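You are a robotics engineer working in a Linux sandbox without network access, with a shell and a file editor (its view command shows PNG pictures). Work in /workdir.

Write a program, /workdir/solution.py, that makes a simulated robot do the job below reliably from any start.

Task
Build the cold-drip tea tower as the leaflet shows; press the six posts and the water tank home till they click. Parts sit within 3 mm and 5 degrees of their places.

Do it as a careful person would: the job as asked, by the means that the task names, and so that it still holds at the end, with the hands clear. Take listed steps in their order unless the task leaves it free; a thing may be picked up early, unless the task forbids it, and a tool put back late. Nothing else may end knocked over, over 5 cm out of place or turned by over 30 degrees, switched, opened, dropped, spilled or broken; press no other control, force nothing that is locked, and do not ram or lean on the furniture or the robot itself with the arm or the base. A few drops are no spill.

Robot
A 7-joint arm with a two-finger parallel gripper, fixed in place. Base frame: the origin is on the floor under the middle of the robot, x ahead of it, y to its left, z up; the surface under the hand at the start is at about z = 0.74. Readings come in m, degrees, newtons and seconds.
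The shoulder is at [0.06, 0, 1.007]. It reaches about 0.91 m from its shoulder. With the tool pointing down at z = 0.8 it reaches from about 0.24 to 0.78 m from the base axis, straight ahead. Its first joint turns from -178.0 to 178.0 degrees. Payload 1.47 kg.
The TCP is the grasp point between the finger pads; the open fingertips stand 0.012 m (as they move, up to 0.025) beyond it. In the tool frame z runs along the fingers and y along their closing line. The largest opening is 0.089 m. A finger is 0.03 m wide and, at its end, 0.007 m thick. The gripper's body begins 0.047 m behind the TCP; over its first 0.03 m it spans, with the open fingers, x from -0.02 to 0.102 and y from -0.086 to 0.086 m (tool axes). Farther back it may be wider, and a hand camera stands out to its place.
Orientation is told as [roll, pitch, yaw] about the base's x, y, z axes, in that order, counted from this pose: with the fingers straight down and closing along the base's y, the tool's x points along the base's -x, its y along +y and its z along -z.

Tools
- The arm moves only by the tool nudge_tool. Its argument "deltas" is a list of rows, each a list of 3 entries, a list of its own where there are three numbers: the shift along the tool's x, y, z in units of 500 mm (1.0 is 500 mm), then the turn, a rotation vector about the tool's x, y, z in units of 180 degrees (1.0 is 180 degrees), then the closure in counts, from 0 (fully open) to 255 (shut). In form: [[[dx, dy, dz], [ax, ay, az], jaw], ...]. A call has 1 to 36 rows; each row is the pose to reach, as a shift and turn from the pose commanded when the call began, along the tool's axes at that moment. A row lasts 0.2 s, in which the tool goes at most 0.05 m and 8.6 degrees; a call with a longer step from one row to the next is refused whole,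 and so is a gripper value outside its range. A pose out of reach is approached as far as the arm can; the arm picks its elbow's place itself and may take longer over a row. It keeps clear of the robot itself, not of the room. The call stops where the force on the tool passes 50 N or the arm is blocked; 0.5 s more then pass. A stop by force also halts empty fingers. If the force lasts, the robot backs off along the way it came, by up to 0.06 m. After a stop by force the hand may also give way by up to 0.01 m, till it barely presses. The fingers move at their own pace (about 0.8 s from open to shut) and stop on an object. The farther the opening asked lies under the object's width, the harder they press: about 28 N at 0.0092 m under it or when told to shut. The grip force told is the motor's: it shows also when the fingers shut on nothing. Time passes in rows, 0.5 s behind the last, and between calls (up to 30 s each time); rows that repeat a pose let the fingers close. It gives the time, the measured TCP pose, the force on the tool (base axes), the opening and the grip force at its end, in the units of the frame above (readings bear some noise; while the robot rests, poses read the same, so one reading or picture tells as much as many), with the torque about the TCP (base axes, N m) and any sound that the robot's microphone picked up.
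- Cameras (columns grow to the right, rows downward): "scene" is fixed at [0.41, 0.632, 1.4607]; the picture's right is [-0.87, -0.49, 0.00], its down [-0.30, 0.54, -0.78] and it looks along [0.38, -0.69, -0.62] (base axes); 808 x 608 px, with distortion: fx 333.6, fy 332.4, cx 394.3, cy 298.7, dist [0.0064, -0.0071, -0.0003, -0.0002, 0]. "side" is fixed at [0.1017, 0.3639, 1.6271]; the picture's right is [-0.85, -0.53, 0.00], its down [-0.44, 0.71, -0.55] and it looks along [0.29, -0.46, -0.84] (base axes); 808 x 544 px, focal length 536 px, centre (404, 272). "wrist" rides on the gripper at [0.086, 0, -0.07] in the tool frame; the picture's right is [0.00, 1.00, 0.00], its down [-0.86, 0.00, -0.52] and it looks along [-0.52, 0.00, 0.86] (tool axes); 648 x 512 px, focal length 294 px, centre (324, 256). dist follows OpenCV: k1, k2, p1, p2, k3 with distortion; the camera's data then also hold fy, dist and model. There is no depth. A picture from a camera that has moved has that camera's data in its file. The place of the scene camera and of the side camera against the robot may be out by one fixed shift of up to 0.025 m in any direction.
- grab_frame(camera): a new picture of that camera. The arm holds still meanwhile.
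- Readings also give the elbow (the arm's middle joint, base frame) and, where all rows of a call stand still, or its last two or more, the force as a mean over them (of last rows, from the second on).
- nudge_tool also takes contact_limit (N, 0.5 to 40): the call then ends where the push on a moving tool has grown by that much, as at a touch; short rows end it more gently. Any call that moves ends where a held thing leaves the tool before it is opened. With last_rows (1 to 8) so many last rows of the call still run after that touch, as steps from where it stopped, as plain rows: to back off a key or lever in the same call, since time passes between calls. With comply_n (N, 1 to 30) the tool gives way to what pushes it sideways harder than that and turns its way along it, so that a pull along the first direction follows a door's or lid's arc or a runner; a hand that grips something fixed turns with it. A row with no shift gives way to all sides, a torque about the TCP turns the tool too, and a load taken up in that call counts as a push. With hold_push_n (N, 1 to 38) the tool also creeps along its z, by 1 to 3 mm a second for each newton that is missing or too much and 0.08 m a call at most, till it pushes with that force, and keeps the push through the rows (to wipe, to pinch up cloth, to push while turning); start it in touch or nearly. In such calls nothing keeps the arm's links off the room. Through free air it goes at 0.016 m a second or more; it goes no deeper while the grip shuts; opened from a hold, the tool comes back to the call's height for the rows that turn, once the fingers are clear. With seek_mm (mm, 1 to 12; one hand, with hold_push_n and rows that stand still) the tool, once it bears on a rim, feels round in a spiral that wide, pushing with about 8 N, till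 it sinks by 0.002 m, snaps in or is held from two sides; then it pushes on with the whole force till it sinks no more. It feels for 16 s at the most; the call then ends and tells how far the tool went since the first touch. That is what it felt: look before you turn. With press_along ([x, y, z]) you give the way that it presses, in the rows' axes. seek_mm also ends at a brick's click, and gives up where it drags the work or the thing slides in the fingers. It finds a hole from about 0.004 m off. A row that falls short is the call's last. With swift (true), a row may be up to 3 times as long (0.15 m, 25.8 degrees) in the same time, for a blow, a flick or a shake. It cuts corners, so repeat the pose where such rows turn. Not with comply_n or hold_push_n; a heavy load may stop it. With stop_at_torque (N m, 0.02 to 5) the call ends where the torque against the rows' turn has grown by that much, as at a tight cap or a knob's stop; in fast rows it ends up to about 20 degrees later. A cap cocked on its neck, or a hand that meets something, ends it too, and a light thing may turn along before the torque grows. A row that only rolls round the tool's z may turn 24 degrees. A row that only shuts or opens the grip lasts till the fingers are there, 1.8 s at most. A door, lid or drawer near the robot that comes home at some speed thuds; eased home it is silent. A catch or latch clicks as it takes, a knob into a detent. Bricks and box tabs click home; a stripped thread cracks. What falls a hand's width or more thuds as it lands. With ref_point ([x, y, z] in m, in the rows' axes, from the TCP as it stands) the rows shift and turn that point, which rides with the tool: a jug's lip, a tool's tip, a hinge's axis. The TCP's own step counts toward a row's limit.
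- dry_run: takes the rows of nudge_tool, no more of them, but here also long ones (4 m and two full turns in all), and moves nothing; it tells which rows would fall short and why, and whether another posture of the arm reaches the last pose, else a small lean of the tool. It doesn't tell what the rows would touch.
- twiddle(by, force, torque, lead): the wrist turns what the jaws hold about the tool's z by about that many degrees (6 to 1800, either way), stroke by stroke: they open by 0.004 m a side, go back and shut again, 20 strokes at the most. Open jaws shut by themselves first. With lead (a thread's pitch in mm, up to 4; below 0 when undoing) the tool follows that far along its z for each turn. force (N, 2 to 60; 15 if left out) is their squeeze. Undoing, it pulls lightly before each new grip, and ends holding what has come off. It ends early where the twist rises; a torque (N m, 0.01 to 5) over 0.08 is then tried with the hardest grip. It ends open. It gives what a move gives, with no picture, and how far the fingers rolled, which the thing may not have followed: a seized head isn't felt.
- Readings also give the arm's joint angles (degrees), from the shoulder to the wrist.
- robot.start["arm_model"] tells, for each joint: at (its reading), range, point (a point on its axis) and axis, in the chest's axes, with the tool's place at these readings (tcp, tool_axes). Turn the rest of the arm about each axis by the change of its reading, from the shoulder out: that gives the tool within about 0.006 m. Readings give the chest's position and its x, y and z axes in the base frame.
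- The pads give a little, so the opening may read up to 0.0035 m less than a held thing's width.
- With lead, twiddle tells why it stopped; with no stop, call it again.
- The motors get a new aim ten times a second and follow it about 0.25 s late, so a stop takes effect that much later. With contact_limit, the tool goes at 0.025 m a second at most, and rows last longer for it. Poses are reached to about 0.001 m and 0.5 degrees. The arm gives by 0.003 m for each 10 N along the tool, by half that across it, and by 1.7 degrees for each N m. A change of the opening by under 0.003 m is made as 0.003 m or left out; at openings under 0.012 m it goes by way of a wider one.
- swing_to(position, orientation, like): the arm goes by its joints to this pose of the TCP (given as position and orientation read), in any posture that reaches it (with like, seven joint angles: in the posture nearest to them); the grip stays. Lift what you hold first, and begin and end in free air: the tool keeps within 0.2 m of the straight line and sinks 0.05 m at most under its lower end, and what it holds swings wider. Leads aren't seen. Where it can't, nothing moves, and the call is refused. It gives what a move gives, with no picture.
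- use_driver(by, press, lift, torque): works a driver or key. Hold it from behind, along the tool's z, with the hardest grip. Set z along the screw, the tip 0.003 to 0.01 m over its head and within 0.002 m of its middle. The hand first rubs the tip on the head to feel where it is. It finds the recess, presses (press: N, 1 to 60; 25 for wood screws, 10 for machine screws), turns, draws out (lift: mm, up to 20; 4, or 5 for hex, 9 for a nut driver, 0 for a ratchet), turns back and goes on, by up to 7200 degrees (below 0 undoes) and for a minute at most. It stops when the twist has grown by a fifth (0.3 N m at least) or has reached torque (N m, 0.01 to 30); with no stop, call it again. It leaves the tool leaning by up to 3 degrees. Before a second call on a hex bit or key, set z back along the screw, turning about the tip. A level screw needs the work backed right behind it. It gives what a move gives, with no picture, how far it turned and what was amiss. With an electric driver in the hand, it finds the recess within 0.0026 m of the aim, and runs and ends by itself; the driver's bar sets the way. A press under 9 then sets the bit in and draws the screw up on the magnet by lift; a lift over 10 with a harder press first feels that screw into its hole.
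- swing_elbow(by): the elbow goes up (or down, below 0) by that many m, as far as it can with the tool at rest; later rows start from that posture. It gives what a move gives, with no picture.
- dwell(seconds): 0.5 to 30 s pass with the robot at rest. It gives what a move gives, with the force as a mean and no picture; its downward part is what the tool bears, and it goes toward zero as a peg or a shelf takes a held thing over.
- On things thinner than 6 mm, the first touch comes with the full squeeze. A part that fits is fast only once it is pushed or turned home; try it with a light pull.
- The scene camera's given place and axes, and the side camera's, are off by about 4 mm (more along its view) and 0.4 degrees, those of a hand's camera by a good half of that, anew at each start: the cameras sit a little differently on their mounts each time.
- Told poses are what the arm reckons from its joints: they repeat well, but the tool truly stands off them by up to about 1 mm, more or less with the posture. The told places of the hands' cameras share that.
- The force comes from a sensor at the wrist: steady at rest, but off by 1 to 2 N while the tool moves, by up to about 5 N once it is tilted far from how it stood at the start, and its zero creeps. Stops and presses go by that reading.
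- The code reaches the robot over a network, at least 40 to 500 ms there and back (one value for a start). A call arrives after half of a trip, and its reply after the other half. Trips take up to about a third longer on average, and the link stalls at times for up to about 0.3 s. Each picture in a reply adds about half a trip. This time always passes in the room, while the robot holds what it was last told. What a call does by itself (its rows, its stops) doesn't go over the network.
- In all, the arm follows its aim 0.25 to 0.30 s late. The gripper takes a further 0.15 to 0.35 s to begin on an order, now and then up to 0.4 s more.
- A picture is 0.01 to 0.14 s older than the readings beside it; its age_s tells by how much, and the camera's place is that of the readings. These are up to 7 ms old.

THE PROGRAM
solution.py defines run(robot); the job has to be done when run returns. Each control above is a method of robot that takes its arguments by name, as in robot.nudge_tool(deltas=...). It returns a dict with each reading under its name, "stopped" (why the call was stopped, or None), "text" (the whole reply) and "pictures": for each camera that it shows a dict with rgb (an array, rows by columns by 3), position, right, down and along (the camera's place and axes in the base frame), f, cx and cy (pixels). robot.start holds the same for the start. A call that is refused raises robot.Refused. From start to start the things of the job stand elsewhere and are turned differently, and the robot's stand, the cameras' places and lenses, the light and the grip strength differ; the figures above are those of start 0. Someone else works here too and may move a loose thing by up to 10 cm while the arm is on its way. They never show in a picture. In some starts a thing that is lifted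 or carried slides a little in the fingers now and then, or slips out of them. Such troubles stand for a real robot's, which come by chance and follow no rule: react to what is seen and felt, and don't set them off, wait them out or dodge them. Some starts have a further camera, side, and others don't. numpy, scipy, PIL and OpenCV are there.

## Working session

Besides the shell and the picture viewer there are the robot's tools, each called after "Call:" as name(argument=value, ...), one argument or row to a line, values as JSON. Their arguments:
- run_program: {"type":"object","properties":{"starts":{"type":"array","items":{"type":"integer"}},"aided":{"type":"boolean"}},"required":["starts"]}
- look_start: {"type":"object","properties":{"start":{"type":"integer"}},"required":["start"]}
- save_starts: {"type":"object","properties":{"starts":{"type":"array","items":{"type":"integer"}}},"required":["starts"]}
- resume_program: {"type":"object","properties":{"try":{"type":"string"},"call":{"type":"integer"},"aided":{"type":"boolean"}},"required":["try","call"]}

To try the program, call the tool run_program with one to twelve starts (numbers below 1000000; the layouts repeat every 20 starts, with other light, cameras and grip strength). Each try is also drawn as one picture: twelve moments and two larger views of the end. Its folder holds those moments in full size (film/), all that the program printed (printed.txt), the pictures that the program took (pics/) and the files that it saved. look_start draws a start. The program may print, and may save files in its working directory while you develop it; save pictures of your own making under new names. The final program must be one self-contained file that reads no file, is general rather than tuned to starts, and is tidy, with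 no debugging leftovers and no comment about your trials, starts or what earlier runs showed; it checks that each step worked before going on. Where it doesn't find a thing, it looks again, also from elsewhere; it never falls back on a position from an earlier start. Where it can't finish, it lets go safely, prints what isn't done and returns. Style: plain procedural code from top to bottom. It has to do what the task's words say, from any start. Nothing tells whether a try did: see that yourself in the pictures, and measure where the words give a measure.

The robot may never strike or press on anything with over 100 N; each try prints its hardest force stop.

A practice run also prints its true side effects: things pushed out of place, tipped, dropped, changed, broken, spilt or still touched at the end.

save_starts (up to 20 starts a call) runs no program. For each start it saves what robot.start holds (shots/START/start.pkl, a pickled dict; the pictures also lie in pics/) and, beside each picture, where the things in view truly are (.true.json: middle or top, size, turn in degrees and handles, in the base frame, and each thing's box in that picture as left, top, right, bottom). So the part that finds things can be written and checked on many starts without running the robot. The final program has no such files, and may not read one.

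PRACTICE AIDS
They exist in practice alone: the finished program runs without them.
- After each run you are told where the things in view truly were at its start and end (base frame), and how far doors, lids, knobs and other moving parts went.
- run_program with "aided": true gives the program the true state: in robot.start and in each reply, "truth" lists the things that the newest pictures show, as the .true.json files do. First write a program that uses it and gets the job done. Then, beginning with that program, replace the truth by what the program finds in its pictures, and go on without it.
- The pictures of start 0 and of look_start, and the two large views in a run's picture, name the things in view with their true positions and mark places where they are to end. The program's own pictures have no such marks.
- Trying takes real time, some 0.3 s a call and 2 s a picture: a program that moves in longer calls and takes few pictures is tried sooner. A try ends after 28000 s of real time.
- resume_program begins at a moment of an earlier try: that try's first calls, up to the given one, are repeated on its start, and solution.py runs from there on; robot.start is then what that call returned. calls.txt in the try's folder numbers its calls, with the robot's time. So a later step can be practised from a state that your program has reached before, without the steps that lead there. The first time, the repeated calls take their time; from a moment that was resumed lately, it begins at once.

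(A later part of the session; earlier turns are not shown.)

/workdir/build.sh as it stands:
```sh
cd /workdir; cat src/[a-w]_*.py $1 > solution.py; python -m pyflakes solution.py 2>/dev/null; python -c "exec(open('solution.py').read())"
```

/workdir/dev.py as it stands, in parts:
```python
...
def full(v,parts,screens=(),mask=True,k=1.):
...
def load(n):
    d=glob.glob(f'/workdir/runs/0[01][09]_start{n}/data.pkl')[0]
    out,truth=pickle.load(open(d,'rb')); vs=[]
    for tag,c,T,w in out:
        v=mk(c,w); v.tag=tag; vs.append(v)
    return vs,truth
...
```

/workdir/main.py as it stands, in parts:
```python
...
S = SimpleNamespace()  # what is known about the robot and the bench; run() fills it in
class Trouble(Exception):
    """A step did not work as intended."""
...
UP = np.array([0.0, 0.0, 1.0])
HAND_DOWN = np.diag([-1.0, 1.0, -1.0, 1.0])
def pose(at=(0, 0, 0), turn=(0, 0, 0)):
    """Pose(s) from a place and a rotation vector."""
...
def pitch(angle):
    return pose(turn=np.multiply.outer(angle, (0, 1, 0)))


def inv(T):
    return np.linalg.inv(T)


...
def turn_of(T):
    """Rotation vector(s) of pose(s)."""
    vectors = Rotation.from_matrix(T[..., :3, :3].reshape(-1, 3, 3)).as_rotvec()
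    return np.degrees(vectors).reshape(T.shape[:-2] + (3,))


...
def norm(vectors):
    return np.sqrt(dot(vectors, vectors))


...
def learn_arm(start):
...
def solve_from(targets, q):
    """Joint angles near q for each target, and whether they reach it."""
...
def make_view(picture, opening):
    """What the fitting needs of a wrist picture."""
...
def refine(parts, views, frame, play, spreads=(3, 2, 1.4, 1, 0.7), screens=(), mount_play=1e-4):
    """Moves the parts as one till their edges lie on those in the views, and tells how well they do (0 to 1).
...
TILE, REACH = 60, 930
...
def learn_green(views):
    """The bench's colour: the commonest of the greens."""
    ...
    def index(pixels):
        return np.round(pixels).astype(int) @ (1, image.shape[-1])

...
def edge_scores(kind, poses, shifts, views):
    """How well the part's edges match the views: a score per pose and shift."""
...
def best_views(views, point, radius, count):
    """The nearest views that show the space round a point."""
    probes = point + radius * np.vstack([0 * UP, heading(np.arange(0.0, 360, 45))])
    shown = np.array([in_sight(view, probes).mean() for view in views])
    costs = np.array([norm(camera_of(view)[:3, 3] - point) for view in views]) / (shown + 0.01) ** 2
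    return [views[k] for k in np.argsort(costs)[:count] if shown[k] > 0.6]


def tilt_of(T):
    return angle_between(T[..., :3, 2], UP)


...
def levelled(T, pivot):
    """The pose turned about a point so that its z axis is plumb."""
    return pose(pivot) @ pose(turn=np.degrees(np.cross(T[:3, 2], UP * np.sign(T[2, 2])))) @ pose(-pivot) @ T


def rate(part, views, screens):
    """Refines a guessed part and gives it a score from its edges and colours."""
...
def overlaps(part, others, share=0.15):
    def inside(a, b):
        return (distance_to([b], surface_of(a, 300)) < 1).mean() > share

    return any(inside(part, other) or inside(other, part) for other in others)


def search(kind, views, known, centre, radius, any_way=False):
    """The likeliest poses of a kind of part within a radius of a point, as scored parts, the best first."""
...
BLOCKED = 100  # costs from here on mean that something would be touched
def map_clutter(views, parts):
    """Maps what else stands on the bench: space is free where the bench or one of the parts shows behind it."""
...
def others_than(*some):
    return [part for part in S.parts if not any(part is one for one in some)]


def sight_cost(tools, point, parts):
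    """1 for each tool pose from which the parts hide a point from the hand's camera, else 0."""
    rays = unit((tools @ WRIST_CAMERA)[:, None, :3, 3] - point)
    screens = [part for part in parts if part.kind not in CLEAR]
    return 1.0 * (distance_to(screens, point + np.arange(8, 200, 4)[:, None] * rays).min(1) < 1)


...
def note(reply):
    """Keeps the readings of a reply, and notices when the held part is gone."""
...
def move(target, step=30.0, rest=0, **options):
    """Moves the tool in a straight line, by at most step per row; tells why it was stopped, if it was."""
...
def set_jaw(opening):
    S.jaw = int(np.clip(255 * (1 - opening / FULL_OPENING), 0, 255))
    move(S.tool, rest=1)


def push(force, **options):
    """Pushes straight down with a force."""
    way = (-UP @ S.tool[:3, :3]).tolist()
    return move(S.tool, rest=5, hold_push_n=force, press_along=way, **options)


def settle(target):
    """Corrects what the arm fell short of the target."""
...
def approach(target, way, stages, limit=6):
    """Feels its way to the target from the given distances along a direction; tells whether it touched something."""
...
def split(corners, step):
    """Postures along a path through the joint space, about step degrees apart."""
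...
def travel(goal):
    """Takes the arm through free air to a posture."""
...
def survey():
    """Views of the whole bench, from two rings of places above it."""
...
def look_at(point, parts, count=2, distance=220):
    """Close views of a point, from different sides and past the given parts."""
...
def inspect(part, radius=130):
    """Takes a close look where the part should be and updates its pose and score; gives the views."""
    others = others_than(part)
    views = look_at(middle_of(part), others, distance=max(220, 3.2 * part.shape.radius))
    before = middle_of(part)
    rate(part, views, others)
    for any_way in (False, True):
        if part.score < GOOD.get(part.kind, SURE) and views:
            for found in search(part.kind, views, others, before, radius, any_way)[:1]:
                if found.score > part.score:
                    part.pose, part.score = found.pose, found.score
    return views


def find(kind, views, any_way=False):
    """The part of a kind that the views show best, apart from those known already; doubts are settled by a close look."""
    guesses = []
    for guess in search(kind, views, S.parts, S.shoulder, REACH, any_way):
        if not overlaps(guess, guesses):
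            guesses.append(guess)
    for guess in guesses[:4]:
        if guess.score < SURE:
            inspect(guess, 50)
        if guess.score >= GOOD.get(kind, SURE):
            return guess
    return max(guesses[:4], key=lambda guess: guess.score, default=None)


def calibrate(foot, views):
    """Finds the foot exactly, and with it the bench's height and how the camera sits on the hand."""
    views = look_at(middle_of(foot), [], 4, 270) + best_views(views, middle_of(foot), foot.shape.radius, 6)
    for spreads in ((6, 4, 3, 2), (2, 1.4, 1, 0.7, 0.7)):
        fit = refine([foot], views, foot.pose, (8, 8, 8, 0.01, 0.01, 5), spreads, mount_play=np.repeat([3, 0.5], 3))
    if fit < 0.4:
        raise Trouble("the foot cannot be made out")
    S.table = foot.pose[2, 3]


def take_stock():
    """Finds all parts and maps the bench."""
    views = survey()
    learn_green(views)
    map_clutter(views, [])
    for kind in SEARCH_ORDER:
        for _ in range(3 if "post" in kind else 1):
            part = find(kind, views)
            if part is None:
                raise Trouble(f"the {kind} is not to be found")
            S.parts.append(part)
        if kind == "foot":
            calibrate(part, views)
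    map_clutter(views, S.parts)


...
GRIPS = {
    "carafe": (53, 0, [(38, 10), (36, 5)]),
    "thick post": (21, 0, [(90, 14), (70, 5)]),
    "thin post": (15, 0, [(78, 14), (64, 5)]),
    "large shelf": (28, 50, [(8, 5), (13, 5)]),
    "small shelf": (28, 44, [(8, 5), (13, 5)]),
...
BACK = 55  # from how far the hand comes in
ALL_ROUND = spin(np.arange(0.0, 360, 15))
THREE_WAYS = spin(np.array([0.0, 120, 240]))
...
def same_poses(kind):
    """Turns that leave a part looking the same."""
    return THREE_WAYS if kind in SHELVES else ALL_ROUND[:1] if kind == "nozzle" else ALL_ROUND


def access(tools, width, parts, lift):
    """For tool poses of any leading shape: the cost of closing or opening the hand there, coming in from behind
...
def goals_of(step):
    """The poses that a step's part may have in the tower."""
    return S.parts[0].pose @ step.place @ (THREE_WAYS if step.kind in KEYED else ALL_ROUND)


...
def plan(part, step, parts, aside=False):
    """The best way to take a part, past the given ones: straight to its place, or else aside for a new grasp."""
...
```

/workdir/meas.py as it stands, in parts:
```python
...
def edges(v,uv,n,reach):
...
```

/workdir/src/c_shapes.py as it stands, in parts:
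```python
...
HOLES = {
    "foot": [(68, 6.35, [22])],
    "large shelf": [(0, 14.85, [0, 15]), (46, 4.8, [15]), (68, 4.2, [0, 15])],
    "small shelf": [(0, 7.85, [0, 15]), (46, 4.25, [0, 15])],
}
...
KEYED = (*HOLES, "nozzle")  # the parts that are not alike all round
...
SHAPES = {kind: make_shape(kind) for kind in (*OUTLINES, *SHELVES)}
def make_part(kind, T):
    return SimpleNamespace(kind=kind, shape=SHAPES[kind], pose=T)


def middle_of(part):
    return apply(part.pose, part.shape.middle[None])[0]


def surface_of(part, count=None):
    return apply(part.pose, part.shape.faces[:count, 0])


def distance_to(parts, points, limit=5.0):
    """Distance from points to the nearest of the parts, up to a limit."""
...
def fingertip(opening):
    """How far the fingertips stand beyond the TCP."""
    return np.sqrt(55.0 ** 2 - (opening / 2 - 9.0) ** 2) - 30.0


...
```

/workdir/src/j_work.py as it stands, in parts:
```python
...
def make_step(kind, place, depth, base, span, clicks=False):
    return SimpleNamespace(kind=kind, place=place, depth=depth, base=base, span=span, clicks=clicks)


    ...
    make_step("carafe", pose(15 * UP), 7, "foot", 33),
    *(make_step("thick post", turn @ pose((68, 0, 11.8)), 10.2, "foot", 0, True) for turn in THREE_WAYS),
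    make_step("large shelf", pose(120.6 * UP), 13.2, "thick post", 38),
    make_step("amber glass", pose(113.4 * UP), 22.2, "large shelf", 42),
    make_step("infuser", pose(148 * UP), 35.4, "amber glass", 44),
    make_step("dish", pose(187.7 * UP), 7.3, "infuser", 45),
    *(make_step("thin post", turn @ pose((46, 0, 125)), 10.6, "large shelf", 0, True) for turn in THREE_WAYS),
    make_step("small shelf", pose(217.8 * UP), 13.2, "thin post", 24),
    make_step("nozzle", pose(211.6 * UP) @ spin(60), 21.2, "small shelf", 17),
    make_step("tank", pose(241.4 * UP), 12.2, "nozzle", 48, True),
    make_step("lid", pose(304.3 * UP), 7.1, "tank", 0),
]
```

```bash
cd /workdir; cat > src/h_locate.py <<'E'


# ---------------------------------------------------------------- keeping track of the parts

SEARCH_ORDER = ("large shelf", "small shelf", "lid", *["thick post"] * 3, *["thin post"] * 3, "infuser", "nozzle", "tank",
                "dish", "amber glass", "carafe")
SURE = 0.56  # a score that nothing but the right part gets


def is_good(part):
    """Whether a part's score from a close look will do; glass shows less well."""
    return part.score > {"carafe": 0.32, "tank": 0.38, "amber glass": 0.45}.get(part.kind, 0.5)


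def tower():
    """The foot and what has been built on it."""
    return [part for part in S.parts if part.place is not None]


def set_tower(foot_pose):
    for part in tower():
        part.pose = foot_pose @ part.place


def inspect(part, radius=130):
    """Takes a close look where the part should be and updates its pose and score; gives the views."""
    others, before = others_than(part), middle_of(part)
    views = look_at(before, others, distance=max(220, 3.2 * part.shape.radius))
    rate(part, views, others)
    for any_way in (False, True):
        if views and part.score < (0.6, SURE)[any_way]:
            for found in search(part.kind, views, others, before, 40 if is_good(part) else radius, any_way)[:1]:
                if found.score > part.score + 0.02:
                    part.pose, part.score = found.pose, found.score
    return views


def find(kind, views):
    """The part of a kind that the views show best, apart from those known already; doubts are settled by a close look."""
    guesses = []
    for guess in search(kind, views, S.parts, S.shoulder, REACH):
        if len(guesses) < 4 and not overlaps(guess, guesses):
            guesses.append(guess)
            if guess.score < SURE:
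                inspect(guess, 50)
            if is_good(guess):
                return guess
    if not guesses:
        raise Trouble(f"the {kind} is not to be found")
    return max(guesses, key=lambda guess: guess.score)


def find_foot(views):
    """Finds the foot exactly, and with it the bench's height and how the camera sits on the hand."""
    foot = find("foot", views)
    views = look_at(middle_of(foot), [], 4, 270) + best_views(views, middle_of(foot), foot.shape.radius, 6)
    for spreads in ((6, 4, 3, 2), (2, 1.4, 1, 0.7, 0.7)):
        fit = refine([foot], views, foot.pose, (8, 8, 8, 0.01, 0.01, 5), spreads, mount_play=np.repeat([3, 0.5], 3))
    if fit < 0.4:
        raise Trouble("the foot cannot be made out")
    foot.place, S.table = np.eye(4), foot.pose[2, 3]
    S.parts.append(foot)


def find_tower():
    """Finds the tower again after it has been moved."""
    foot = S.parts[0]
    views = look_at(middle_of(foot), tower()[1:], 3, 330)
    options = [foot.pose] + [found.pose for found in search("foot", views, [], middle_of(foot), 130)[:2]]
    fits = []
    for option in np.vstack([option @ THREE_WAYS for option in options]):
        set_tower(pose((S.table - option[2, 3]) * UP) @ levelled(option, option[:3, 3]))
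        fits.append((refine(tower(), views, foot.pose, (5, 5, 0.3, 0.01, 0.01, 4)), foot.pose))
    set_tower(max(fits, key=lambda fit: fit[0])[1])


def take_stock():
    """Finds all loose parts and maps the bench."""
    set_jaw(14)
    views = survey()
    learn_green(views)
    map_clutter(views, tower())
    if S.parts:
        find_tower()
    else:
        find_foot(views)
    S.parts = tower()
    wanted = list(SEARCH_ORDER)
    for part in S.parts[1:]:
        wanted.remove(part.kind)
    for kind in wanted:
        S.parts.append(find(kind, views))
    map_clutter(views, S.parts)


def check_grip(view):
    """Updates how the held part sits in the fingers."""
    part, pads = S.held, view.tool @ pose((fingertip(S.width) - 8) * UP)
    slides = np.mgrid[-14:15:2, :1, -14:19:2].reshape(3, -1).T
    guesses = (pads @ pose(slides)[:, None] @ pitch(np.arange(-32.0, 33, 4)) @ inv(pads) @ view.tool @ S.grip).reshape(-1, 4, 4)
    best = np.argsort(-edge_scores(part.kind, guesses, np.zeros((1, 3)), [view])[:, 0])[:6]
    fits = []
    for bonus, guess in [(0.08, view.tool @ S.grip)] + [(0, guess) for guess in guesses[best]]:
        part.pose = guess
        fits.append((bonus + refine([part], [view], pads, (1, 0.1, 1, 0.1, 2, 0.1), (4, 3, 2, 1.4, 1)), part.pose))
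    part.pose = max(fits, key=lambda fit: fit[0])[1]
    if part.kind == "nozzle":
        refine([part], [view], part.pose, (0.01, 0.01, 0.01, 0.01, 0.01, 4))
    S.grip = inv(view.tool) @ part.pose


def check_tower(view, step, loose):
    """Updates the tower's pose from a view, going by the parts that take the step's part; tells whether it is in place."""
    foot, before = S.parts[0], S.parts[0].pose
    fit = refine(tower(), [view], foot.pose, (2, 2, 0.2, 0.01, 0.01, 1), (5, 3, 2, 1.4, 1), [loose])
    if fit < 0.35:
        set_tower(before)
        return False
    bases = [part for part in tower() if part.kind == step.base]
    screens = [part for part in tower() if part.kind != step.base] + [loose]
    turn = 0.01 if step.base not in (*HOLES, "thick post", "thin post") else 0.3
    refine(bases, [view], foot.pose, (0.5, 0.5, 0.1, 0.01, 0.01, turn), (2, 1.4, 1), screens)
    moved = bases[0].pose @ inv(bases[0].place)
    set_tower(pose((S.table - moved[2, 3]) * UP) @ levelled(moved, moved[:3, 3]))
    return True
E
python - <<'E'
s=open('/workdir/src/j_work.py').read()
s=s[:s.index(']\n',s.index('make_step("lid"'))+2]
s+='''

def near_posture(tool, q):
    return solve_from(tool[None], q)[0][0]


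def let_go(opening):
    """Opens the hand and draws it back."""
    S.held = None
    set_jaw(opening)
    move(S.tool @ pose(-BACK * UP), step=12)


def take(part, way, views):
    """Grips a part as planned, if it is still where the views showed it, and lifts it."""
    width, others = GRIPS[part.kind][0], others_than(part)
    part.pose = way.start
    set_jaw(way.opening)
    travel(near_posture(part.pose @ way.grasp @ pose(-BACK * UP), way.posture))
    view, frame = snap(), pose(middle_of(part))
    usual = refine([part], views, frame, np.full(6, 0.01), (1,), others)
    if refine([part], [view], frame, (0.7, 0.7, 0.2, 0.01, 0.01, 0.01), (3, 2, 1.4, 1), others) < 0.55 * usual:
        raise Trouble(f"the {part.kind} is no longer where it was")
    target = part.pose @ way.grasp
    if approach(target, -target[:3, 2], (20, 6, 0)):
        let_go(way.opening)
        raise Trouble(f"the hand met something on its way to the {part.kind}")
    settle(target)
    set_jaw(0)
    if not width - 5 < S.opening < width + 2.5:
        let_go(way.opening)
        raise Trouble(f"the fingers did not close on the {part.kind}")
    S.held, S.width, S.grip, S.origin = part, width, inv(way.grasp), part.pose
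    move(pose(15 * UP) @ S.tool, step=4)
    move(pose(25 * UP) @ S.tool, step=10)


def bring(goals, depth):
    """Brings the held part above the handiest of the goals; gives that goal, the opening to let go with, and a view."""
    others = others_than(S.held)
    for _ in range(3):
        tools, grip = goals @ inv(S.grip), S.grip
        costs, postures, openings = access(tools, S.width, others, depth + 30)
        costs += sight_cost(pose((depth + 5) * UP) @ tools, goals[0, :3, 3] + (depth + 1) * UP, others)
        best = (costs + np.abs(postures - S.q).max(1) / 200).argmin()
        if costs[best] > BLOCKED:
            raise Trouble(f"the hand cannot put the {S.held.kind} down there")
        travel(near_posture(pose((depth + 30) * UP) @ tools[best], postures[best]))
        view = snap()
        check_grip(view)
        change = inv(grip) @ S.grip
        if norm(change[:3, 3]) < 10 and norm(turn_of(change)) < 6:
            break
    return goals[best], openings[best], view


def put_aside(goals):
    """Sets the held part down on the bench, or back into the rack."""
    goal, opening, _ = bring(goals, 10)
    target = goal @ inv(S.grip)
    approach(target, UP, (15,), 4)
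    settle(pose(15 * UP) @ target)
    approach(target, UP, (5, -3), 4)
    let_go(opening)


def lower_into(step, place, view):
    """Lines the held part up with its place and lowers it; tells whether it has entered."""
    def target():
        return S.parts[0].pose @ place @ inv(S.grip)

    def height():
        return S.held.pose[2, 3] - S.table - place[2, 3]

    for _ in range(3):
        approach(target(), UP, (step.depth + 5,))
        settle(pose((step.depth + 4) * UP) @ target())
        view = snap()
        check_grip(view)
        if not check_tower(view, step, S.held):
            break
        settle(pose((step.depth + 3) * UP) @ target())
        approach(target(), UP, (step.depth + 1, step.depth - 2, step.depth / 2 - 1, -2), 5)
        if height() > step.depth - 3:
            push(10, seek_mm=3)
        if height() < step.depth - 3:
            return True
        move(pose(8 * UP) @ S.tool, step=4)
    move(pose(30 * UP) @ S.tool, step=8)
    return False


def press(force):
    """Presses straight down, up to a force or till there is a click, and eases off again."""
    clicks = S.clicks
    for share in (0.65, 1):
        if S.clicks == clicks:
            push(share * force)
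    push(2)


def press_top(part, step):
    """Presses a part home with the fingertips."""
    top = part.pose[:3, 3] + (part.shape.edges[:, 0, 2].max() + fingertip(step.span)) * UP
    tools = pose(top) @ (ALL_ROUND[:, None] @ pitch(np.array([0.0, 10]))).reshape(-1, 4, 4) @ HAND_DOWN
    costs, postures, _ = access(tools, step.span, others_than(part), 15)
    best = (costs + (180 - tilt_of(tools)) / 3).argmin()
    if costs[best] > BLOCKED:
        raise Trouble(f"the fingertips cannot get at the {part.kind}")
    set_jaw(step.span)
    travel(near_posture(pose(25 * UP) @ tools[best], postures[best]))
    settle(pose(20 * UP) @ tools[best])
    if approach(tools[best], UP, (6, -8), 4):
        press(36 if step.clicks else 10)
    move(pose(20 * UP) @ S.tool, step=8)


def is_seated(part, step, place, views):
    """Fits a part that has been let go of at the tower, and tells whether it sits in its place."""
    for view in views:
        check_tower(view, step, part)
    goal, fits = S.parts[0].pose @ place, []
    for height in np.arange(0, step.depth + 2, 3):
        part.pose = pose(height * UP) @ goal
        fit = refine([part], views, part.pose, (0.5, 0.5, 2, 1, 1, 2 if part.kind in KEYED else 0.01), screens=tower())
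        fits.append((fit + 0.05 * (height == 0), part.pose))
    fit, part.pose = max(fits, key=lambda fit: fit[0])
    off = inv(goal) @ part.pose
    return fit > 0.35 and norm(off[:3, 3]) < 2.2 and norm(turn_of(off)) < 4


def build_in(step):
    """Puts the held part into the tower, presses it home if need be, and checks it."""
    part = S.held
    for _ in range(3):
        goal, opening, view = bring(goals_of(step), step.depth)
        place = inv(S.parts[0].pose) @ goal
        if check_tower(view, step, part) and lower_into(step, place, view):
            break
        find_tower()
    else:
        raise Trouble(f"the {part.kind} does not go in")
    clicks = S.clicks
    if step.clicks:
        press(30)
    let_go(opening)
    views = [snap()]
    for last in (False, False, True):
        if is_seated(part, step, place, views) and (S.clicks > clicks or not step.clicks):
            part.place, part.pose = place, S.parts[0].pose @ place
            return
        if not last:
            press_top(part, step)
            views = look_at(middle_of(part), tower())
    raise Trouble(f"the {part.kind} does not sit in its place")


def loose_part(kind):
    return next(part for part in S.parts if part.kind == kind and part.place is None)


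def locate(kind):
    """A loose part of a kind as it lies now, with close views of it."""
    views = inspect(loose_part(kind))
    if not is_good(loose_part(kind)):
        take_stock()
        views = inspect(loose_part(kind))
    return loose_part(kind), views


def in_the_way(part, step):
    """The loose part that lies on this one or leaves the hand no room, if any."""
    near = [other for other in others_than(part, *tower()) if distance_to([other], surface_of(part), 50.0).min() < 40]
    for other in near:
        if distance_to([other], surface_of(part) + np.array([6, 12, 20])[:, None, None] * UP).min() < -1:
            return other
    if near and plan(part, step, others_than(part)).cost > BLOCKED:
        return next((other for other in near if plan(part, step, others_than(part, other)).cost < BLOCKED), None)
    return None


def work_on(step):
    """Takes a step's part to its place, or makes the move that is needed first; tells whether the step is done."""
    obstacle = in_the_way(loose_part(step.kind), step)
    if obstacle:
        step = next(later for later in STEPS if later.kind == obstacle.kind)
    part, views = locate(step.kind)
    way = plan(part, step, others_than(part), aside=bool(obstacle))
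    if way.cost > BLOCKED:
        raise Trouble(f"there is no way to take the {part.kind}")
    take(part, way, views)
    if way.rest is not None:
        put_aside(way.rest)
        return False
    build_in(step)
    return True


def put_back():
    """Frees the hand: what it holds goes back to where it was taken from."""
    if S.held:
        put_aside(S.origin @ same_poses(S.held.kind))


def run(robot):
    S.robot, S.clicks, S.held, S.parts, S.clutter = robot, 0, None, [], None
    S.mount_error, S.table = np.eye(4), 740.0
    learn_arm(robot.start)
    note(robot.start)
    done = 0
    try:
        take_stock()
        for step in STEPS:
            for _ in range(8):
                try:
                    if work_on(step):
                        break
                except Trouble as trouble:
                    print(f"Trying again: {trouble}.")
                    put_back()
            else:
                raise Trouble(f"the {step.kind} could not be put in")
            done += 1
        print("The tower is built.")
    except (Trouble, robot.Refused) as trouble:
        print(f"Stopping: {trouble}. Not built in: {', '.join(step.kind for step in STEPS[done:])}.")
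'''
open('/workdir/src/j_work.py','w').write(s)
s=open('/workdir/src/c_shapes.py').read()
s=s.replace("return SimpleNamespace(kind=kind, shape=SHAPES[kind], pose=T)","\"\"\"A part; once it is built in, its place is its pose in the foot's frame.\"\"\"\n    return SimpleNamespace(kind=kind, shape=SHAPES[kind], pose=T, place=None, score=0.0)")
open('/workdir/src/c_shapes.py','w').write(s)
E
cat > src/z_debug.py <<'E'


import pickle, time, sys, traceback, os
LOG=[]; OUT=None; T0=time.time()
np.set_printoptions(precision=1,suppress=True,linewidth=200)
def say(*a): print('%4.0f'%(time.time()-T0),*a,file=OUT,flush=True)
def state(): return [(p.kind,p.pose,p.place) for p in S.parts]
def dump(): pickle.dump((LOG,[(p.kind,p.pose) for p in S.parts],S.mount_error,S.table),open('log.pkl','wb'))
CALLS=[0]; TRUTH={}
class Spy:
    def __init__(s,r): s.r=r; s.Refused=r.Refused; s.start=r.start
    def __getattr__(s,n):
        def f(**k):
            try: r=getattr(s.r,n)(**k)
            except s.Refused as e: CALLS[0]+=1; say('   REFUSED',n,str(e)[:150]); raise
            CALLS[0]+=1; S.last=r if 'force' in r else S.last
            if r.get('stopped') or r.get('heard'): say('   #%d'%CALLS[0],n,'stop:',str(r.get('stopped'))[:110],'| heard',r.get('heard'),'F',r.get('force'),'w',r.get('opening'))
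            return r
        return f
def snap():
    note(S.robot.dwell(seconds=0.5)); r=S.robot.grab_frame(camera="wrist"); c=r["pictures"]["wrist"]
    v=make_view(c,S.opening); v.n=len(LOG)
    LOG.append(({k:x for k,x in c.items() if k!='rgb'},cv2.imencode('.png',c['rgb'])[1],S.opening,state(),(S.held.kind,S.grip) if S.held else None,r.get('truth'))); return v
def wrap(name,after,before=lambda *a,**k:None):
    f=globals()[name]
    def g(*a,**k):
        b=before(*a,**k); r=f(*a,**k); after(b,r,*a,**k); return r
    globals()[name]=g
FITS=[]
wrap('refine',lambda b,r,*a,**k:FITS.append(r))
def six(T): return np.r_[T[:3,3],turn_of(T)]
wrap('inspect',lambda b,r,p,*a:say('inspect %s %.2f->%.2f moved %.1f tilt %.0f'%(p.kind,b[0],p.score,norm(b[1]-middle_of(p)),tilt_of(p.pose)),middle_of(p).round(),[x.n for x in r]),lambda p,*a:(p.score,middle_of(p)))
wrap('plan',lambda b,r,p,*a,**k:say('plan %s cost %.1f tilt %.0f open %.0f'%(p.kind,r.cost,180-tilt_of(r.grasp),r.opening),r.posture.round(),'' if r.rest is None else ('REST',r.rest[0][:3,3],tilt_of(r.rest[0]))))
wrap('take',lambda b,r,p,w,v:say(' took: v%d fit %.2f/%.2f shift'%(len(LOG)-1,FITS[-1],FITS[-2]),S.origin[:3,3]-w.start[:3,3],'w %.1f'%S.opening))
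wrap('check_grip',lambda b,r,v:say(' grip v%d fits'%v.n,np.array(FITS[-7-(S.held.kind=='nozzle'):])*10,'change',(S.grip[:3,3]-b[:3,3]),turn_of(S.grip@inv(b))),lambda v:S.grip)
wrap('check_tower',lambda b,r,v,*a:say(' tower v%d'%v.n,r,'fits %.2f %.2f'%(FITS[-2],FITS[-1]),'change',S.parts[0].pose[:2,3]-b[:2,3],'%.2f'%turn_of(S.parts[0].pose@inv(b))[2]),lambda *a:S.parts[0].pose)
wrap('approach',lambda b,r,T,way,st,*a:say('  approach',np.array(st),r,'off',S.tool[:3,3]-T[:3,3],'%.1f'%norm(turn_of(inv(T)@S.tool)),'F',S.last['force']))
wrap('push',lambda b,r,f,**k:say('  push',f,k,'moved',S.tool[:3,3]-b,'F',S.last['force'],[l for l in S.last['text'].split('\n') if 'mm' in l or 'felt' in l or 'sank' in l] if k else ''),lambda *a,**k:S.tool[:3,3])
wrap('is_seated',lambda b,r,p,st,pl,v:say(' seated',r,'fits',np.array(FITS[-len(np.arange(0,st.depth+2,3)):])*10,six(inv(S.parts[0].pose@pl)@p.pose)))
wrap('press_top',lambda *a:say(' pressed top'))
wrap('find_tower',lambda b,r:say(' find_tower',six(inv(b)@S.parts[0].pose)),lambda:S.parts[0].pose)
wrap('take_stock',lambda b,r:(say('stock table %.1f'%S.table,six(S.mount_error),' '.join('%s %.2f'%(p.kind[:5],p.score) for p in S.parts)),dump()))
def keep(step):
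    say('== %s (call %d)'%(step.kind,CALLS[0]))
    pickle.dump(dict(parts=state(),mount_error=S.mount_error,table=S.table,green=S.green,clutter=np.float16(S.clutter),spots=S.spots,room=S.room,jaw=S.jaw),open('state%d.pkl'%CALLS[0],'wb'))
wrap('work_on',lambda *a:dump(),keep)
_run=run
_print=print
def print(*a,**k):
    if not k: say('PRINT',*a)
    _print(*a,**k)
def run(robot):
    global OUT,take_stock,STEPS
    OUT=open('log.txt','w'); S.last=robot.start
    if robot.start['clock']>1:
        d=pickle.load(open(open('/workdir/resume.txt').read().strip(),'rb')); stock=take_stock
        def take_stock():
            global take_stock
            take_stock=stock
            for k,T,pl in d.pop('parts'): S.parts.append(make_part(k,T)); S.parts[-1].place=pl
            S.__dict__.update(d); S.clutter=np.float32(S.clutter)
        STEPS=STEPS[sum(p[2] is not None for p in d['parts'])-1:]
    try: _run(Spy(robot))
    except Exception: say(traceback.format_exc()); raise
    finally: dump()
    _print('real time %.0f'%(time.time()-T0))
E
sh build.sh src/z_debug.py
```

```text
(no output)
```

Call:
run_program(
  starts=[58],
)

```text
start 58: the program ran to its end; ended at 1365 s after 809 calls; force stops 0; side effects: none; picture: runs/012_start58/film.png
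truly, at the start (base frame, m): tower foot middle [0.414, 0.418, 0.751], turned 59.0 degrees; small carafe middle [0.238, 0.357, 0.779], turned -104.0 degrees; large oak shelf middle [0.243, 0.634, 0.747], turned 18.0 degrees; amber brewing glass middle [0.53, 0.516, 0.775], turned -28.0 degrees; steel infuser middle [0.687, 0.127, 0.763], turned -65.0 degrees; drip dish middle [0.424, 0.144, 0.748], turned -45.0 degrees; small oak shelf middle [0.536, 0.248, 0.747], turned 59.0 degrees; drip nozzle middle [0.675, 0.404, 0.761], turned 141.0 degrees; tank lid middle [0.349, 0.237, 0.753], turned 58.0 degrees; thick post middle [0.102, 0.551, 0.808], turned -41.0 degrees; thick post middle [0.141, 0.517, 0.808], turned -41.0 degrees; thick post middle [0.18, 0.482, 0.808], turned -41.0 degrees; thin post middle [0.065, 0.509, 0.8], turned -41.0 degrees; thin post middle [0.104, 0.475, 0.8], turned -41.0 degrees; thin post middle [0.143, 0.44, 0.8], turned -41.0 degrees; water tank middle [0.59, 0.06, 0.769], turned -152.0 degrees
truly, at the end (base frame, m): tower foot middle [0.414, 0.418, 0.751], turned 59.0 degrees; small carafe middle [0.413, 0.418, 0.794], turned -90.0 degrees; large oak shelf middle [0.429, 0.426, 0.868], turned -61.0 degrees; amber brewing glass middle [0.413, 0.418, 0.888], turned -75.0 degrees; steel infuser middle [0.413, 0.418, 0.911], turned -36.0 degrees; drip dish middle [0.412, 0.419, 0.936], turned -1.0 degrees; small oak shelf middle [0.404, 0.424, 0.965], turned 59.0 degrees; drip nozzle middle [0.414, 0.423, 0.972], turned 178.0 degrees; tank lid middle [0.413, 0.417, 1.058], turned 117.0 degrees; thick post middle [0.355, 0.453, 0.812], turned -102.0 degrees; thick post middle [0.473, 0.451, 0.812], turned -117.0 degrees; thick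 post middle [0.413, 0.35, 0.812], turned -42.0 degrees; thin post middle [0.413, 0.372, 0.917], turned 151.0 degrees; thin post middle [0.375, 0.442, 0.917], turned -23.0 degrees; thin post middle [0.454, 0.44, 0.917], turned -147.0 degrees; water tank middle [0.413, 0.417, 1.016], turned -138.0 degrees
The tower is built.
real time 1176
```

```bash
cd /workdir; cut -c1-190 runs/012_start58/log.txt | head -150
```

```text
 131 inspect tank 0.54->0.49 moved 0.8 tilt 90 [589.  59. 769.] [21, 22]
 145 inspect amber glass 0.55->0.58 moved 1.1 tilt 0 [529. 515. 779.] [23, 24]
 160 inspect carafe 0.37->0.48 moved 0.5 tilt 0 [237. 356. 772.] [25, 26]
 163 stock table 739.1 [-1.   4.  -6.2  0.1 -0.1 -0.1] foot 0.60 large 0.67 small 0.71 lid 0.71 thick 0.59 thick 0.59 thick 0.57 thin  0.64 thin  0.59 thin  0.56 infus 0.66 nozzl 0.69 tank 0
 163 == carafe (call 89)
 170 inspect carafe 0.48->0.44 moved 0.2 tilt 0 [237. 357. 772.] [27, 28]
 172 plan carafe cost 0.8 tilt 0 open 75 [ 64.   6.   0. 144.  -0.  30.  19.] 
 179   approach [20  6  0] False off [-0.3  0.1 -0.1] 0.1 F [0.1, 0.1, 0.1]
 183  took: v29 fit 0.48/0.50 shift [-0.2 -0.4 -0.1] w 52.5
 189  grip v30 fits [5.1 4.6 4.1 3.3 4.2 4.4 4.5] change [-0.8  0.1  0.3] [-0.2 -0.6 -0. ]
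 189  tower v30 True fits 0.71 0.71 change [-0.1 -0.1] -0.01
 190   approach [12] False off [ 0.2 -0.4 12. ] 0.3 F [0.3, 0.0, -0.6]
 196  grip v31 fits [6.1 5.2 5.1 5.1 5.3 5.2 5. ] change [ 0.   0.1 -0.1] [-0.2 -0.1 -0. ]
 196  tower v31 True fits 0.70 0.70 change [ 0.2 -0.3] 0.06
 205    #125 nudge_tool stop: stopped in row 4: the force on the tool changed by as much as was asked; the commanded pose now lies on the ro | heard None F [0.3, 0.0, 0.7] w 0.0525
 205   approach [ 8.   5.   2.5 -2. ] True off [-0.3  0.3  0.6] 0.2 F [0.3, 0.0, 0.7]
 208  tower v32 True fits 0.77 0.77 change [-0.1  0.4] -0.10
 208  seated True fits [4.7 4.  3.8] [ 1.  -0.3  0.2  0.1 -0.6  0. ]
 208 == thick post (call 129)
 210 plan thick post cost 1.0 tilt 0 open 43 [ 81.  18.  -0. 114.   0.  48. -54.] 
 216 inspect thick post 0.59->0.60 moved 0.5 tilt 0 [141. 516. 806.] [33, 34]
 218 plan thick post cost 1.0 tilt 0 open 43 [ 81.  18.  -0. 114.   0.  48. -54.] 
 224   approach [20  6  0] False off [-0.2  0.1  0.3] 0.2 F [0.2, -0.4, 0.1]
 229  took: v35 fit 0.66/0.76 shift [ 0.2 -0.2 -0.1] w 20.6
 232  grip v36 fits [7.4 4.6 5.5 4.2 5.5 5.4 7.7] change [-1.3  0.3  0.2] [-0.2  0.4 -0. ]
 232  tower v36 True fits 0.73 0.81 change [-0.3  0.1] 0.01
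 234   approach [15.2] False off [ 1.4 -1.2 15.3] 0.2 F [0.4, 0.1, -0.1]
 239  grip v37 fits [8.2 5.9 7.9 4.7 8.  6.9 5.1] change [-0.1  0.1  1.5] [-0.1  0.8  0. ]
 239  tower v37 True fits 0.71 0.79 change [ 0.1 -0.2] 0.12
 248   approach [11.2  8.2  4.1 -2. ] False off [ 0.3  0.2 -1. ] 0.3 F [0.7, -2.6, 3.6]
 251    #167 nudge_tool stop: None | heard snap F [-3.2, -6.6, 19.7] w 0.0206
 251   push 19.5 {} moved [ 1.4  1.7 -0.9] F [-3.2, -6.6, 19.7] 
 252   push 2 {} moved [-1.1 -2.5 -0.3] F [1.2, -2.4, 2.7] 
 256  tower v38 True fits 0.71 0.77 change [ 0.  -0.1] 0.01
 256  seated False fits [6.3 6.4 5.3 5.1 5.1] [ 0.6  0.5 -2.8  0.   0.6  0. ]
 263    #180 nudge_tool stop: stopped in row 4: the force on the tool changed by as much as was asked; the commanded pose now lies on the ro | heard None F [0.4, -0.2, 0.9] w 0.0
 263   approach [ 6 -8] True off [ 0.1 -0.2  2. ] 0.4 F [0.4, -0.2, 0.9]
 266   push 23.400000000000002 {} moved [ 1.6  2.5 -0.8] F [-4.9, -4.4, 23.1] 
 268   push 36 {} moved [2.1 3.5 0. ] F [-5.3, -3.7, 36.0] 
 270   push 2 {} moved [-2.7 -5.5  0.7] F [0.4, 0.9, 2.3] 
 271  pressed top
 278  tower v39 True fits 0.70 0.78 change [0.2 0.3] -0.04
 278  tower v40 True fits 0.64 0.69 change [ 0.1 -0.2] 0.19
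 278  seated True fits [6.8 6.7 6.8 4.3 3.9] [-0.1 -0.3  0.3 -0.3 -0.3  0. ]
 278 == thick post (call 190)
 281 plan thick post cost 0.7 tilt 0 open 43 [ 86.  23.   0. 107.  -0.  50.  26.] 
 289 inspect thick post 0.59->0.68 moved 0.2 tilt 0 [102. 550. 806.] [41, 42]
 291 plan thick post cost 0.7 tilt 0 open 43 [ 86.  23.   0. 107.  -0.  50.  26.] 
 299   approach [20  6  0] False off [ 0.8  0.3 -0.2] 0.2 F [0.3, -0.1, 0.0]
 306  took: v43 fit 0.71/0.77 shift [-0.1 -0.3 -0.1] w 20.3
 312  grip v44 fits [8.1 3.3 5.  8.2 5.6 3.6 6.8] change [0.4 0.  1.5] [ 0.   0.7 -0. ]
 312  tower v44 True fits 0.67 0.74 change [ 0.2 -0. ] -0.09
 314   approach [15.2] False off [-0.6 -0.5 15.1] 0.4 F [0.1, -0.3, -0.3]
 320  grip v45 fits [8.1 8.  7.7 6.2 6.3 6.3 7.2] change [-0.   0.   0.8] [ 0.   0.6 -0. ]
 320  tower v45 True fits 0.64 0.71 change [0.1 0.1] 0.02
 327    #230 nudge_tool stop: stopped in row 5: the force on the tool changed by as much as was asked; the commanded pose now lies on the ro | heard None F [-0.2, 0.3, 0.8] w 0.0203
 327   approach [11.2  8.2  4.1 -2. ] True off [-0.1  0.1 -0.6] 0.2 F [-0.2, 0.3, 0.8]
 330    #231 nudge_tool stop: None | heard snap F [-6.3, -7.2, 20.5] w 0.0203
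 330   push 19.5 {} moved [ 0.2  0.7 -1.3] F [-6.3, -7.2, 20.5] 
 332   push 2 {} moved [-1.1 -0.1 -0.2] F [-2.1, 1.3, 2.3] 
 334  tower v46 True fits 0.64 0.70 change [ 0.  -0.5] -0.05
 334  seated True fits [8.3 8.3 6.  5.2 4.5] [ 1.1 -0.2 -1.9  0.2  0.2 -0. ]
 334 == thick post (call 236)
 337 plan thick post cost 0.7 tilt 0 open 43 [ 76.  14.   0. 121.  -0.  46.  16.] 
 344 inspect thick post 0.57->0.66 moved 0.6 tilt 0 [179. 482. 806.] [47, 48]
 346 plan thick post cost 0.7 tilt 0 open 43 [ 76.  14.   0. 121.  -0.  46.  16.] 
 353   approach [20  6  0] False off [ 0.4  0.1 -0.2] 0.5 F [0.2, -0.1, 0.2]
 359  took: v49 fit 0.70/0.76 shift [ 0.  -0.4 -0.2] w 20.3
 364  grip v50 fits [8.1 5.5 5.6 8.2 7.5 6.2 5.1] change [-0.5  0.2  1.9] [-0.1  0.4 -0. ]
 365  tower v50 True fits 0.71 0.72 change [-0.   0.6] -0.06
 366   approach [15.2] False off [-0.4  0.1 15.2] 0.2 F [0.4, -0.2, 0.2]
 371  grip v51 fits [8.1 5.7 5.8 7.6 4.5 5.8 7.8] change [0.1 0.  0.7] [-0.   0.5  0. ]
 371  tower v51 True fits 0.68 0.69 change [-0.3 -0.1] 0.07
 379   approach [11.2  8.2  4.1 -2. ] False off [ 0.2 -0.1 -0.7] 0.2 F [0.6, -1.8, 2.7]
 382    #277 nudge_tool stop: None | heard snap F [-3.4, -5.1, 20.1] w 0.0203
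 382   push 19.5 {} moved [ 1.6  2.1 -1.4] F [-3.4, -5.1, 20.1] 
 383   push 2 {} moved [-1.6 -2.8  0.1] F [1.9, -2.4, 2.7] 
 386  tower v52 True fits 0.67 0.65 change [0.1 0.2] -0.08
 386  seated True fits [7.4 7.3 5.7 4.9 4.7] [ 1.2  0.4 -1.6 -0.1  0.1 -0. ]
 386 == large shelf (call 282)
 393 inspect large shelf 0.67->0.70 moved 0.5 tilt 0 [247. 616. 747.] [53, 54]
 393 plan large shelf cost 1.2 tilt 0 open 50 [ 75.  57.  -0.  63.   0.  60. -32.] 
 399   approach [20  6  0] False off [-0.4  0.1 -0.4] 0.5 F [0.1, -0.1, 0.0]
 406  took: v55 fit 0.92/0.89 shift [ 0.4 -0.3 -0. ] w 28.0
 417  grip v56 fits [8.5 8.3 8.5 2.1 8.5 2.4 3.6] change [-0.3 -0.   0.1] [-0.  -0.2 -0. ]
 417  tower v56 True fits 0.68 0.70 change [-0.3 -0.3] 0.07
 419   approach [18.2] False off [ 1.  -0.9 18.7] 0.5 F [-0.2, -0.3, -0.5]
 425  grip v57 fits [8.3 8.2 8.3 8.2 6.5 2.5 2.4] change [-0.  0. -0.] [ 0. -0. -0.]
 425  tower v57 True fits 0.72 0.73 change [-0.4 -0.3] -0.01
 436   approach [14.2 11.2  5.6 -2. ] False off [ 0.5  0.4 -0.5] 0.1 F [2.2, 1.7, 2.8]
 440  tower v58 True fits 0.69 0.75 change [0.7 0.3] 0.07
 440  seated True fits [7.7 7.7 7.7 3.8 1.9 2.2] [-0.7  0.2 -0.2 -0.2  0.2  0. ]
 440 == amber glass (call 328)
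 449 inspect amber glass 0.58->0.58 moved 0.1 tilt 0 [529. 515. 779.] [59, 60]
 451 plan amber glass cost 1.3 tilt 0 open 74 [  48.   58.    0.   56.   -0.   66. -132.] 
 459   approach [20  6  0] False off [ 0.2 -0.1 -0.9] 0.2 F [0.2, -0.2, 0.3]
 464  took: v61 fit 0.66/0.65 shift [ 0.5  0.2 -0.1] w 51.4
 470  grip v62 fits [7.  3.6 5.6 5.9 3.6 2.9 2.9] change [-1.4  0.   0.4] [ 0.  -0.3 -0. ]
 470  tower v62 True fits 0.75 0.79 change [-0.  -0.3] 0.05
 472   approach [27.2] False off [-0.2 -0.1 27.6] 0.4 F [0.4, -0.3, -0.5]
 478  grip v63 fits [6.8 6.8 3.  3.7 4.6 5.6 3.1] change [-0.3 -0.   0.2] [-0.  -0.1  0. ]
 478  tower v63 True fits 0.74 0.79 change [-0.1  0.2] -0.01
 487   approach [23.2 20.2 10.1 -2. ] False off [ 0.3  0.4 -0.8] 0.3 F [2.6, -1.2, 1.5]
 491  tower v64 True fits 0.75 0.81 change [-0.3 -0.1] 0.03
 491  seated True fits [6.3 6.2 4.5 3.1 2.5 2.5 2.4 2.1 1.6] [ 0.1 -0.3 -1.2 -0.  -0.5 -0. ]
 491 == infuser (call 377)
 499 inspect infuser 0.66->0.61 moved 0.5 tilt 0 [686. 127. 762.] [65, 66]
 501 plan infuser cost 1.9 tilt 0 open 76 [11. 44.  0. 82. -0. 54. 11.] 
 509   approach [20  6  0] False off [-0.3  0.1 -0.2] 0.4 F [0.2, -0.2, 0.3]
 514  took: v67 fit 0.76/0.75 shift [-0.4  0.1 -0.1] w 53.9
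 520  grip v68 fits [7.3 3.4 7.  2.9 3.4 3.2 3.6] change [-0.2 -0.   0.5] [ 0.  -0.4  0. ]
 520  tower v68 True fits 0.74 0.66 change [-0.5  0.7] 0.01
 523   approach [40.4] False off [-0.5  0.2 41.2] 0.2 F [0.4, -0.1, -0.2]
 529  grip v69 fits [7.4 3.7 7.2 3.6 3.8 2.8 3.6] change [-0.1  0.   0. ] [ 0.  -0.1 -0. ]
 529  tower v69 True fits 0.73 0.67 change [-0.5  0. ] 0.02
 539   approach [36.4 33.4 16.7 -2. ] False off [ 0.3  0.3 -1.2] 0.2 F [0.4, -0.1, 1.5]
 543  tower v70 True fits 0.73 0.43 change [ 0.9 -0.9] -0.01
 543  seated True fits [7.9 7.9 3.9 2.7 2.6 2.6 2.1 1.9 1.3 1.3 1.7 1.6 1.7] [ 0.3 -0.8 -0.6  0.2 -0.4  0. ]
 543 == dish (call 417)
 549 inspect dish 0.78->0.75 moved 0.5 tilt 0 [422. 143. 748.] [71, 72]
 551 plan dish cost 2.3 tilt 0 open 76 [ 22.   8.   0. 146.  -0.  26.   7.] 
 559   approach [20  6  0] False off [ 0.7 -0.1  0.1] 0.4 F [0.3, -0.2, 0.0]
 567  took: v73 fit 0.78/0.69 shift [0.  0.3 0. ] w 53.6
 574  grip v74 fits [7.5 4.  3.8 3.3 3.6 7.3 3.8] change [-0.3 -0.   0.5] [-0.  -0.9 -0. ]
 574  tower v74 True fits 0.67 0.74 change [-0.6  0.7] -0.12
 576   approach [12.3] False off [-0.3 -0.  12.5] 0.4 F [0.2, -0.1, -0.1]
 583  grip v75 fits [7.4 5.4 5.2 4.3 5.4 6.9 5.1] change [ 0. -0.  0.] [-0.  -0.1 -0. ]
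 583  tower v75 True fits 0.67 0.64 change [0.2 0. ] 0.08
 593   approach [ 8.3  5.3  2.6 -2. ] False off [ 0.2  0.7 -0.3] 0.2 F [0.1, -0.2, 1.8]
 596  tower v76 True fits 0.70 0.70 change [-0.1  0.5] -0.00
 596  seated True fits [7.6 7.6 3.  3.4] [-0.1 -0.2 -0.9  0.6 -0.2 -0. ]
 596 == thin post (call 461)
 599 plan thin post cost 2.5 tilt 0 open 37 [ 79.   7.  -0. 132.  -0.  41. -56.] 
 604 inspect thin post 0.64->0.65 moved 0.4 tilt 0 [143. 439. 799.] [77, 78]
 606 plan thin post cost 2.5 tilt 0 open 37 [ 79.   7.  -0. 132.  -0.  41. -56.] 
 611   approach [20  6  0] False off [-0.1  0.  -0.5] 0.4 F [0.0, -0.5, -0.5]
 616  took: v79 fit 0.70/0.78 shift [ 0.2 -0.2 -0.1] w 14.7
 620  grip v80 fits [7.  5.2 4.7 4.8 5.1 5.2 4.7] change [-3.1 -0.2 -0.3] [ 0.  -1.6  0. ]
 620  tower v80 True fits 0.70 0.79 change [ 0.4 -0.8] -0.04
 622   approach [15.6] False off [ 0.2  0.3 15.4] 0.4 F [0.3, -0.5, 0.0]
 625  grip v81 fits [7.2 5.8 5.6 5.  5.9 4.6 5.1] change [ 0.7 -0.   0.8] [0.  0.9 0. ]
 625  tower v81 True fits 0.71 0.77 change [-0.1  0. ] 0.00
 637   approach [11.6  8.6  4.3 -2. ] False off [ 0.1 -0.1  0.6] 0.2 F [-0.5, -0.8, 4.2]
 641    #502 nudge_tool stop: None | heard snap F [-4.4, -4.7, 19.5] w 0.0147
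 641   push 19.5 {} moved [ 1.2  1.1 -1.4] F [-4.4, -4.7, 19.5] 
 644   push 2 {} moved [-0.2 -0.7  0.1] F [0.4, 2.0, 2.0] 
 649  tower v82 True fits 0.65 0.74 change [0.7 0. ] 0.05
 649  seated True fits [5.6 5.5 3.7 3.8 3. ] [ 0.4  0.8 -0.4  0.4 -0.3 -0. ]
 649 == thin post (call 507)
 651 plan thin post cost 2.5 tilt 0 open 37 [ 85.  12.  -0. 126.  -0.  43. -50.] 
```

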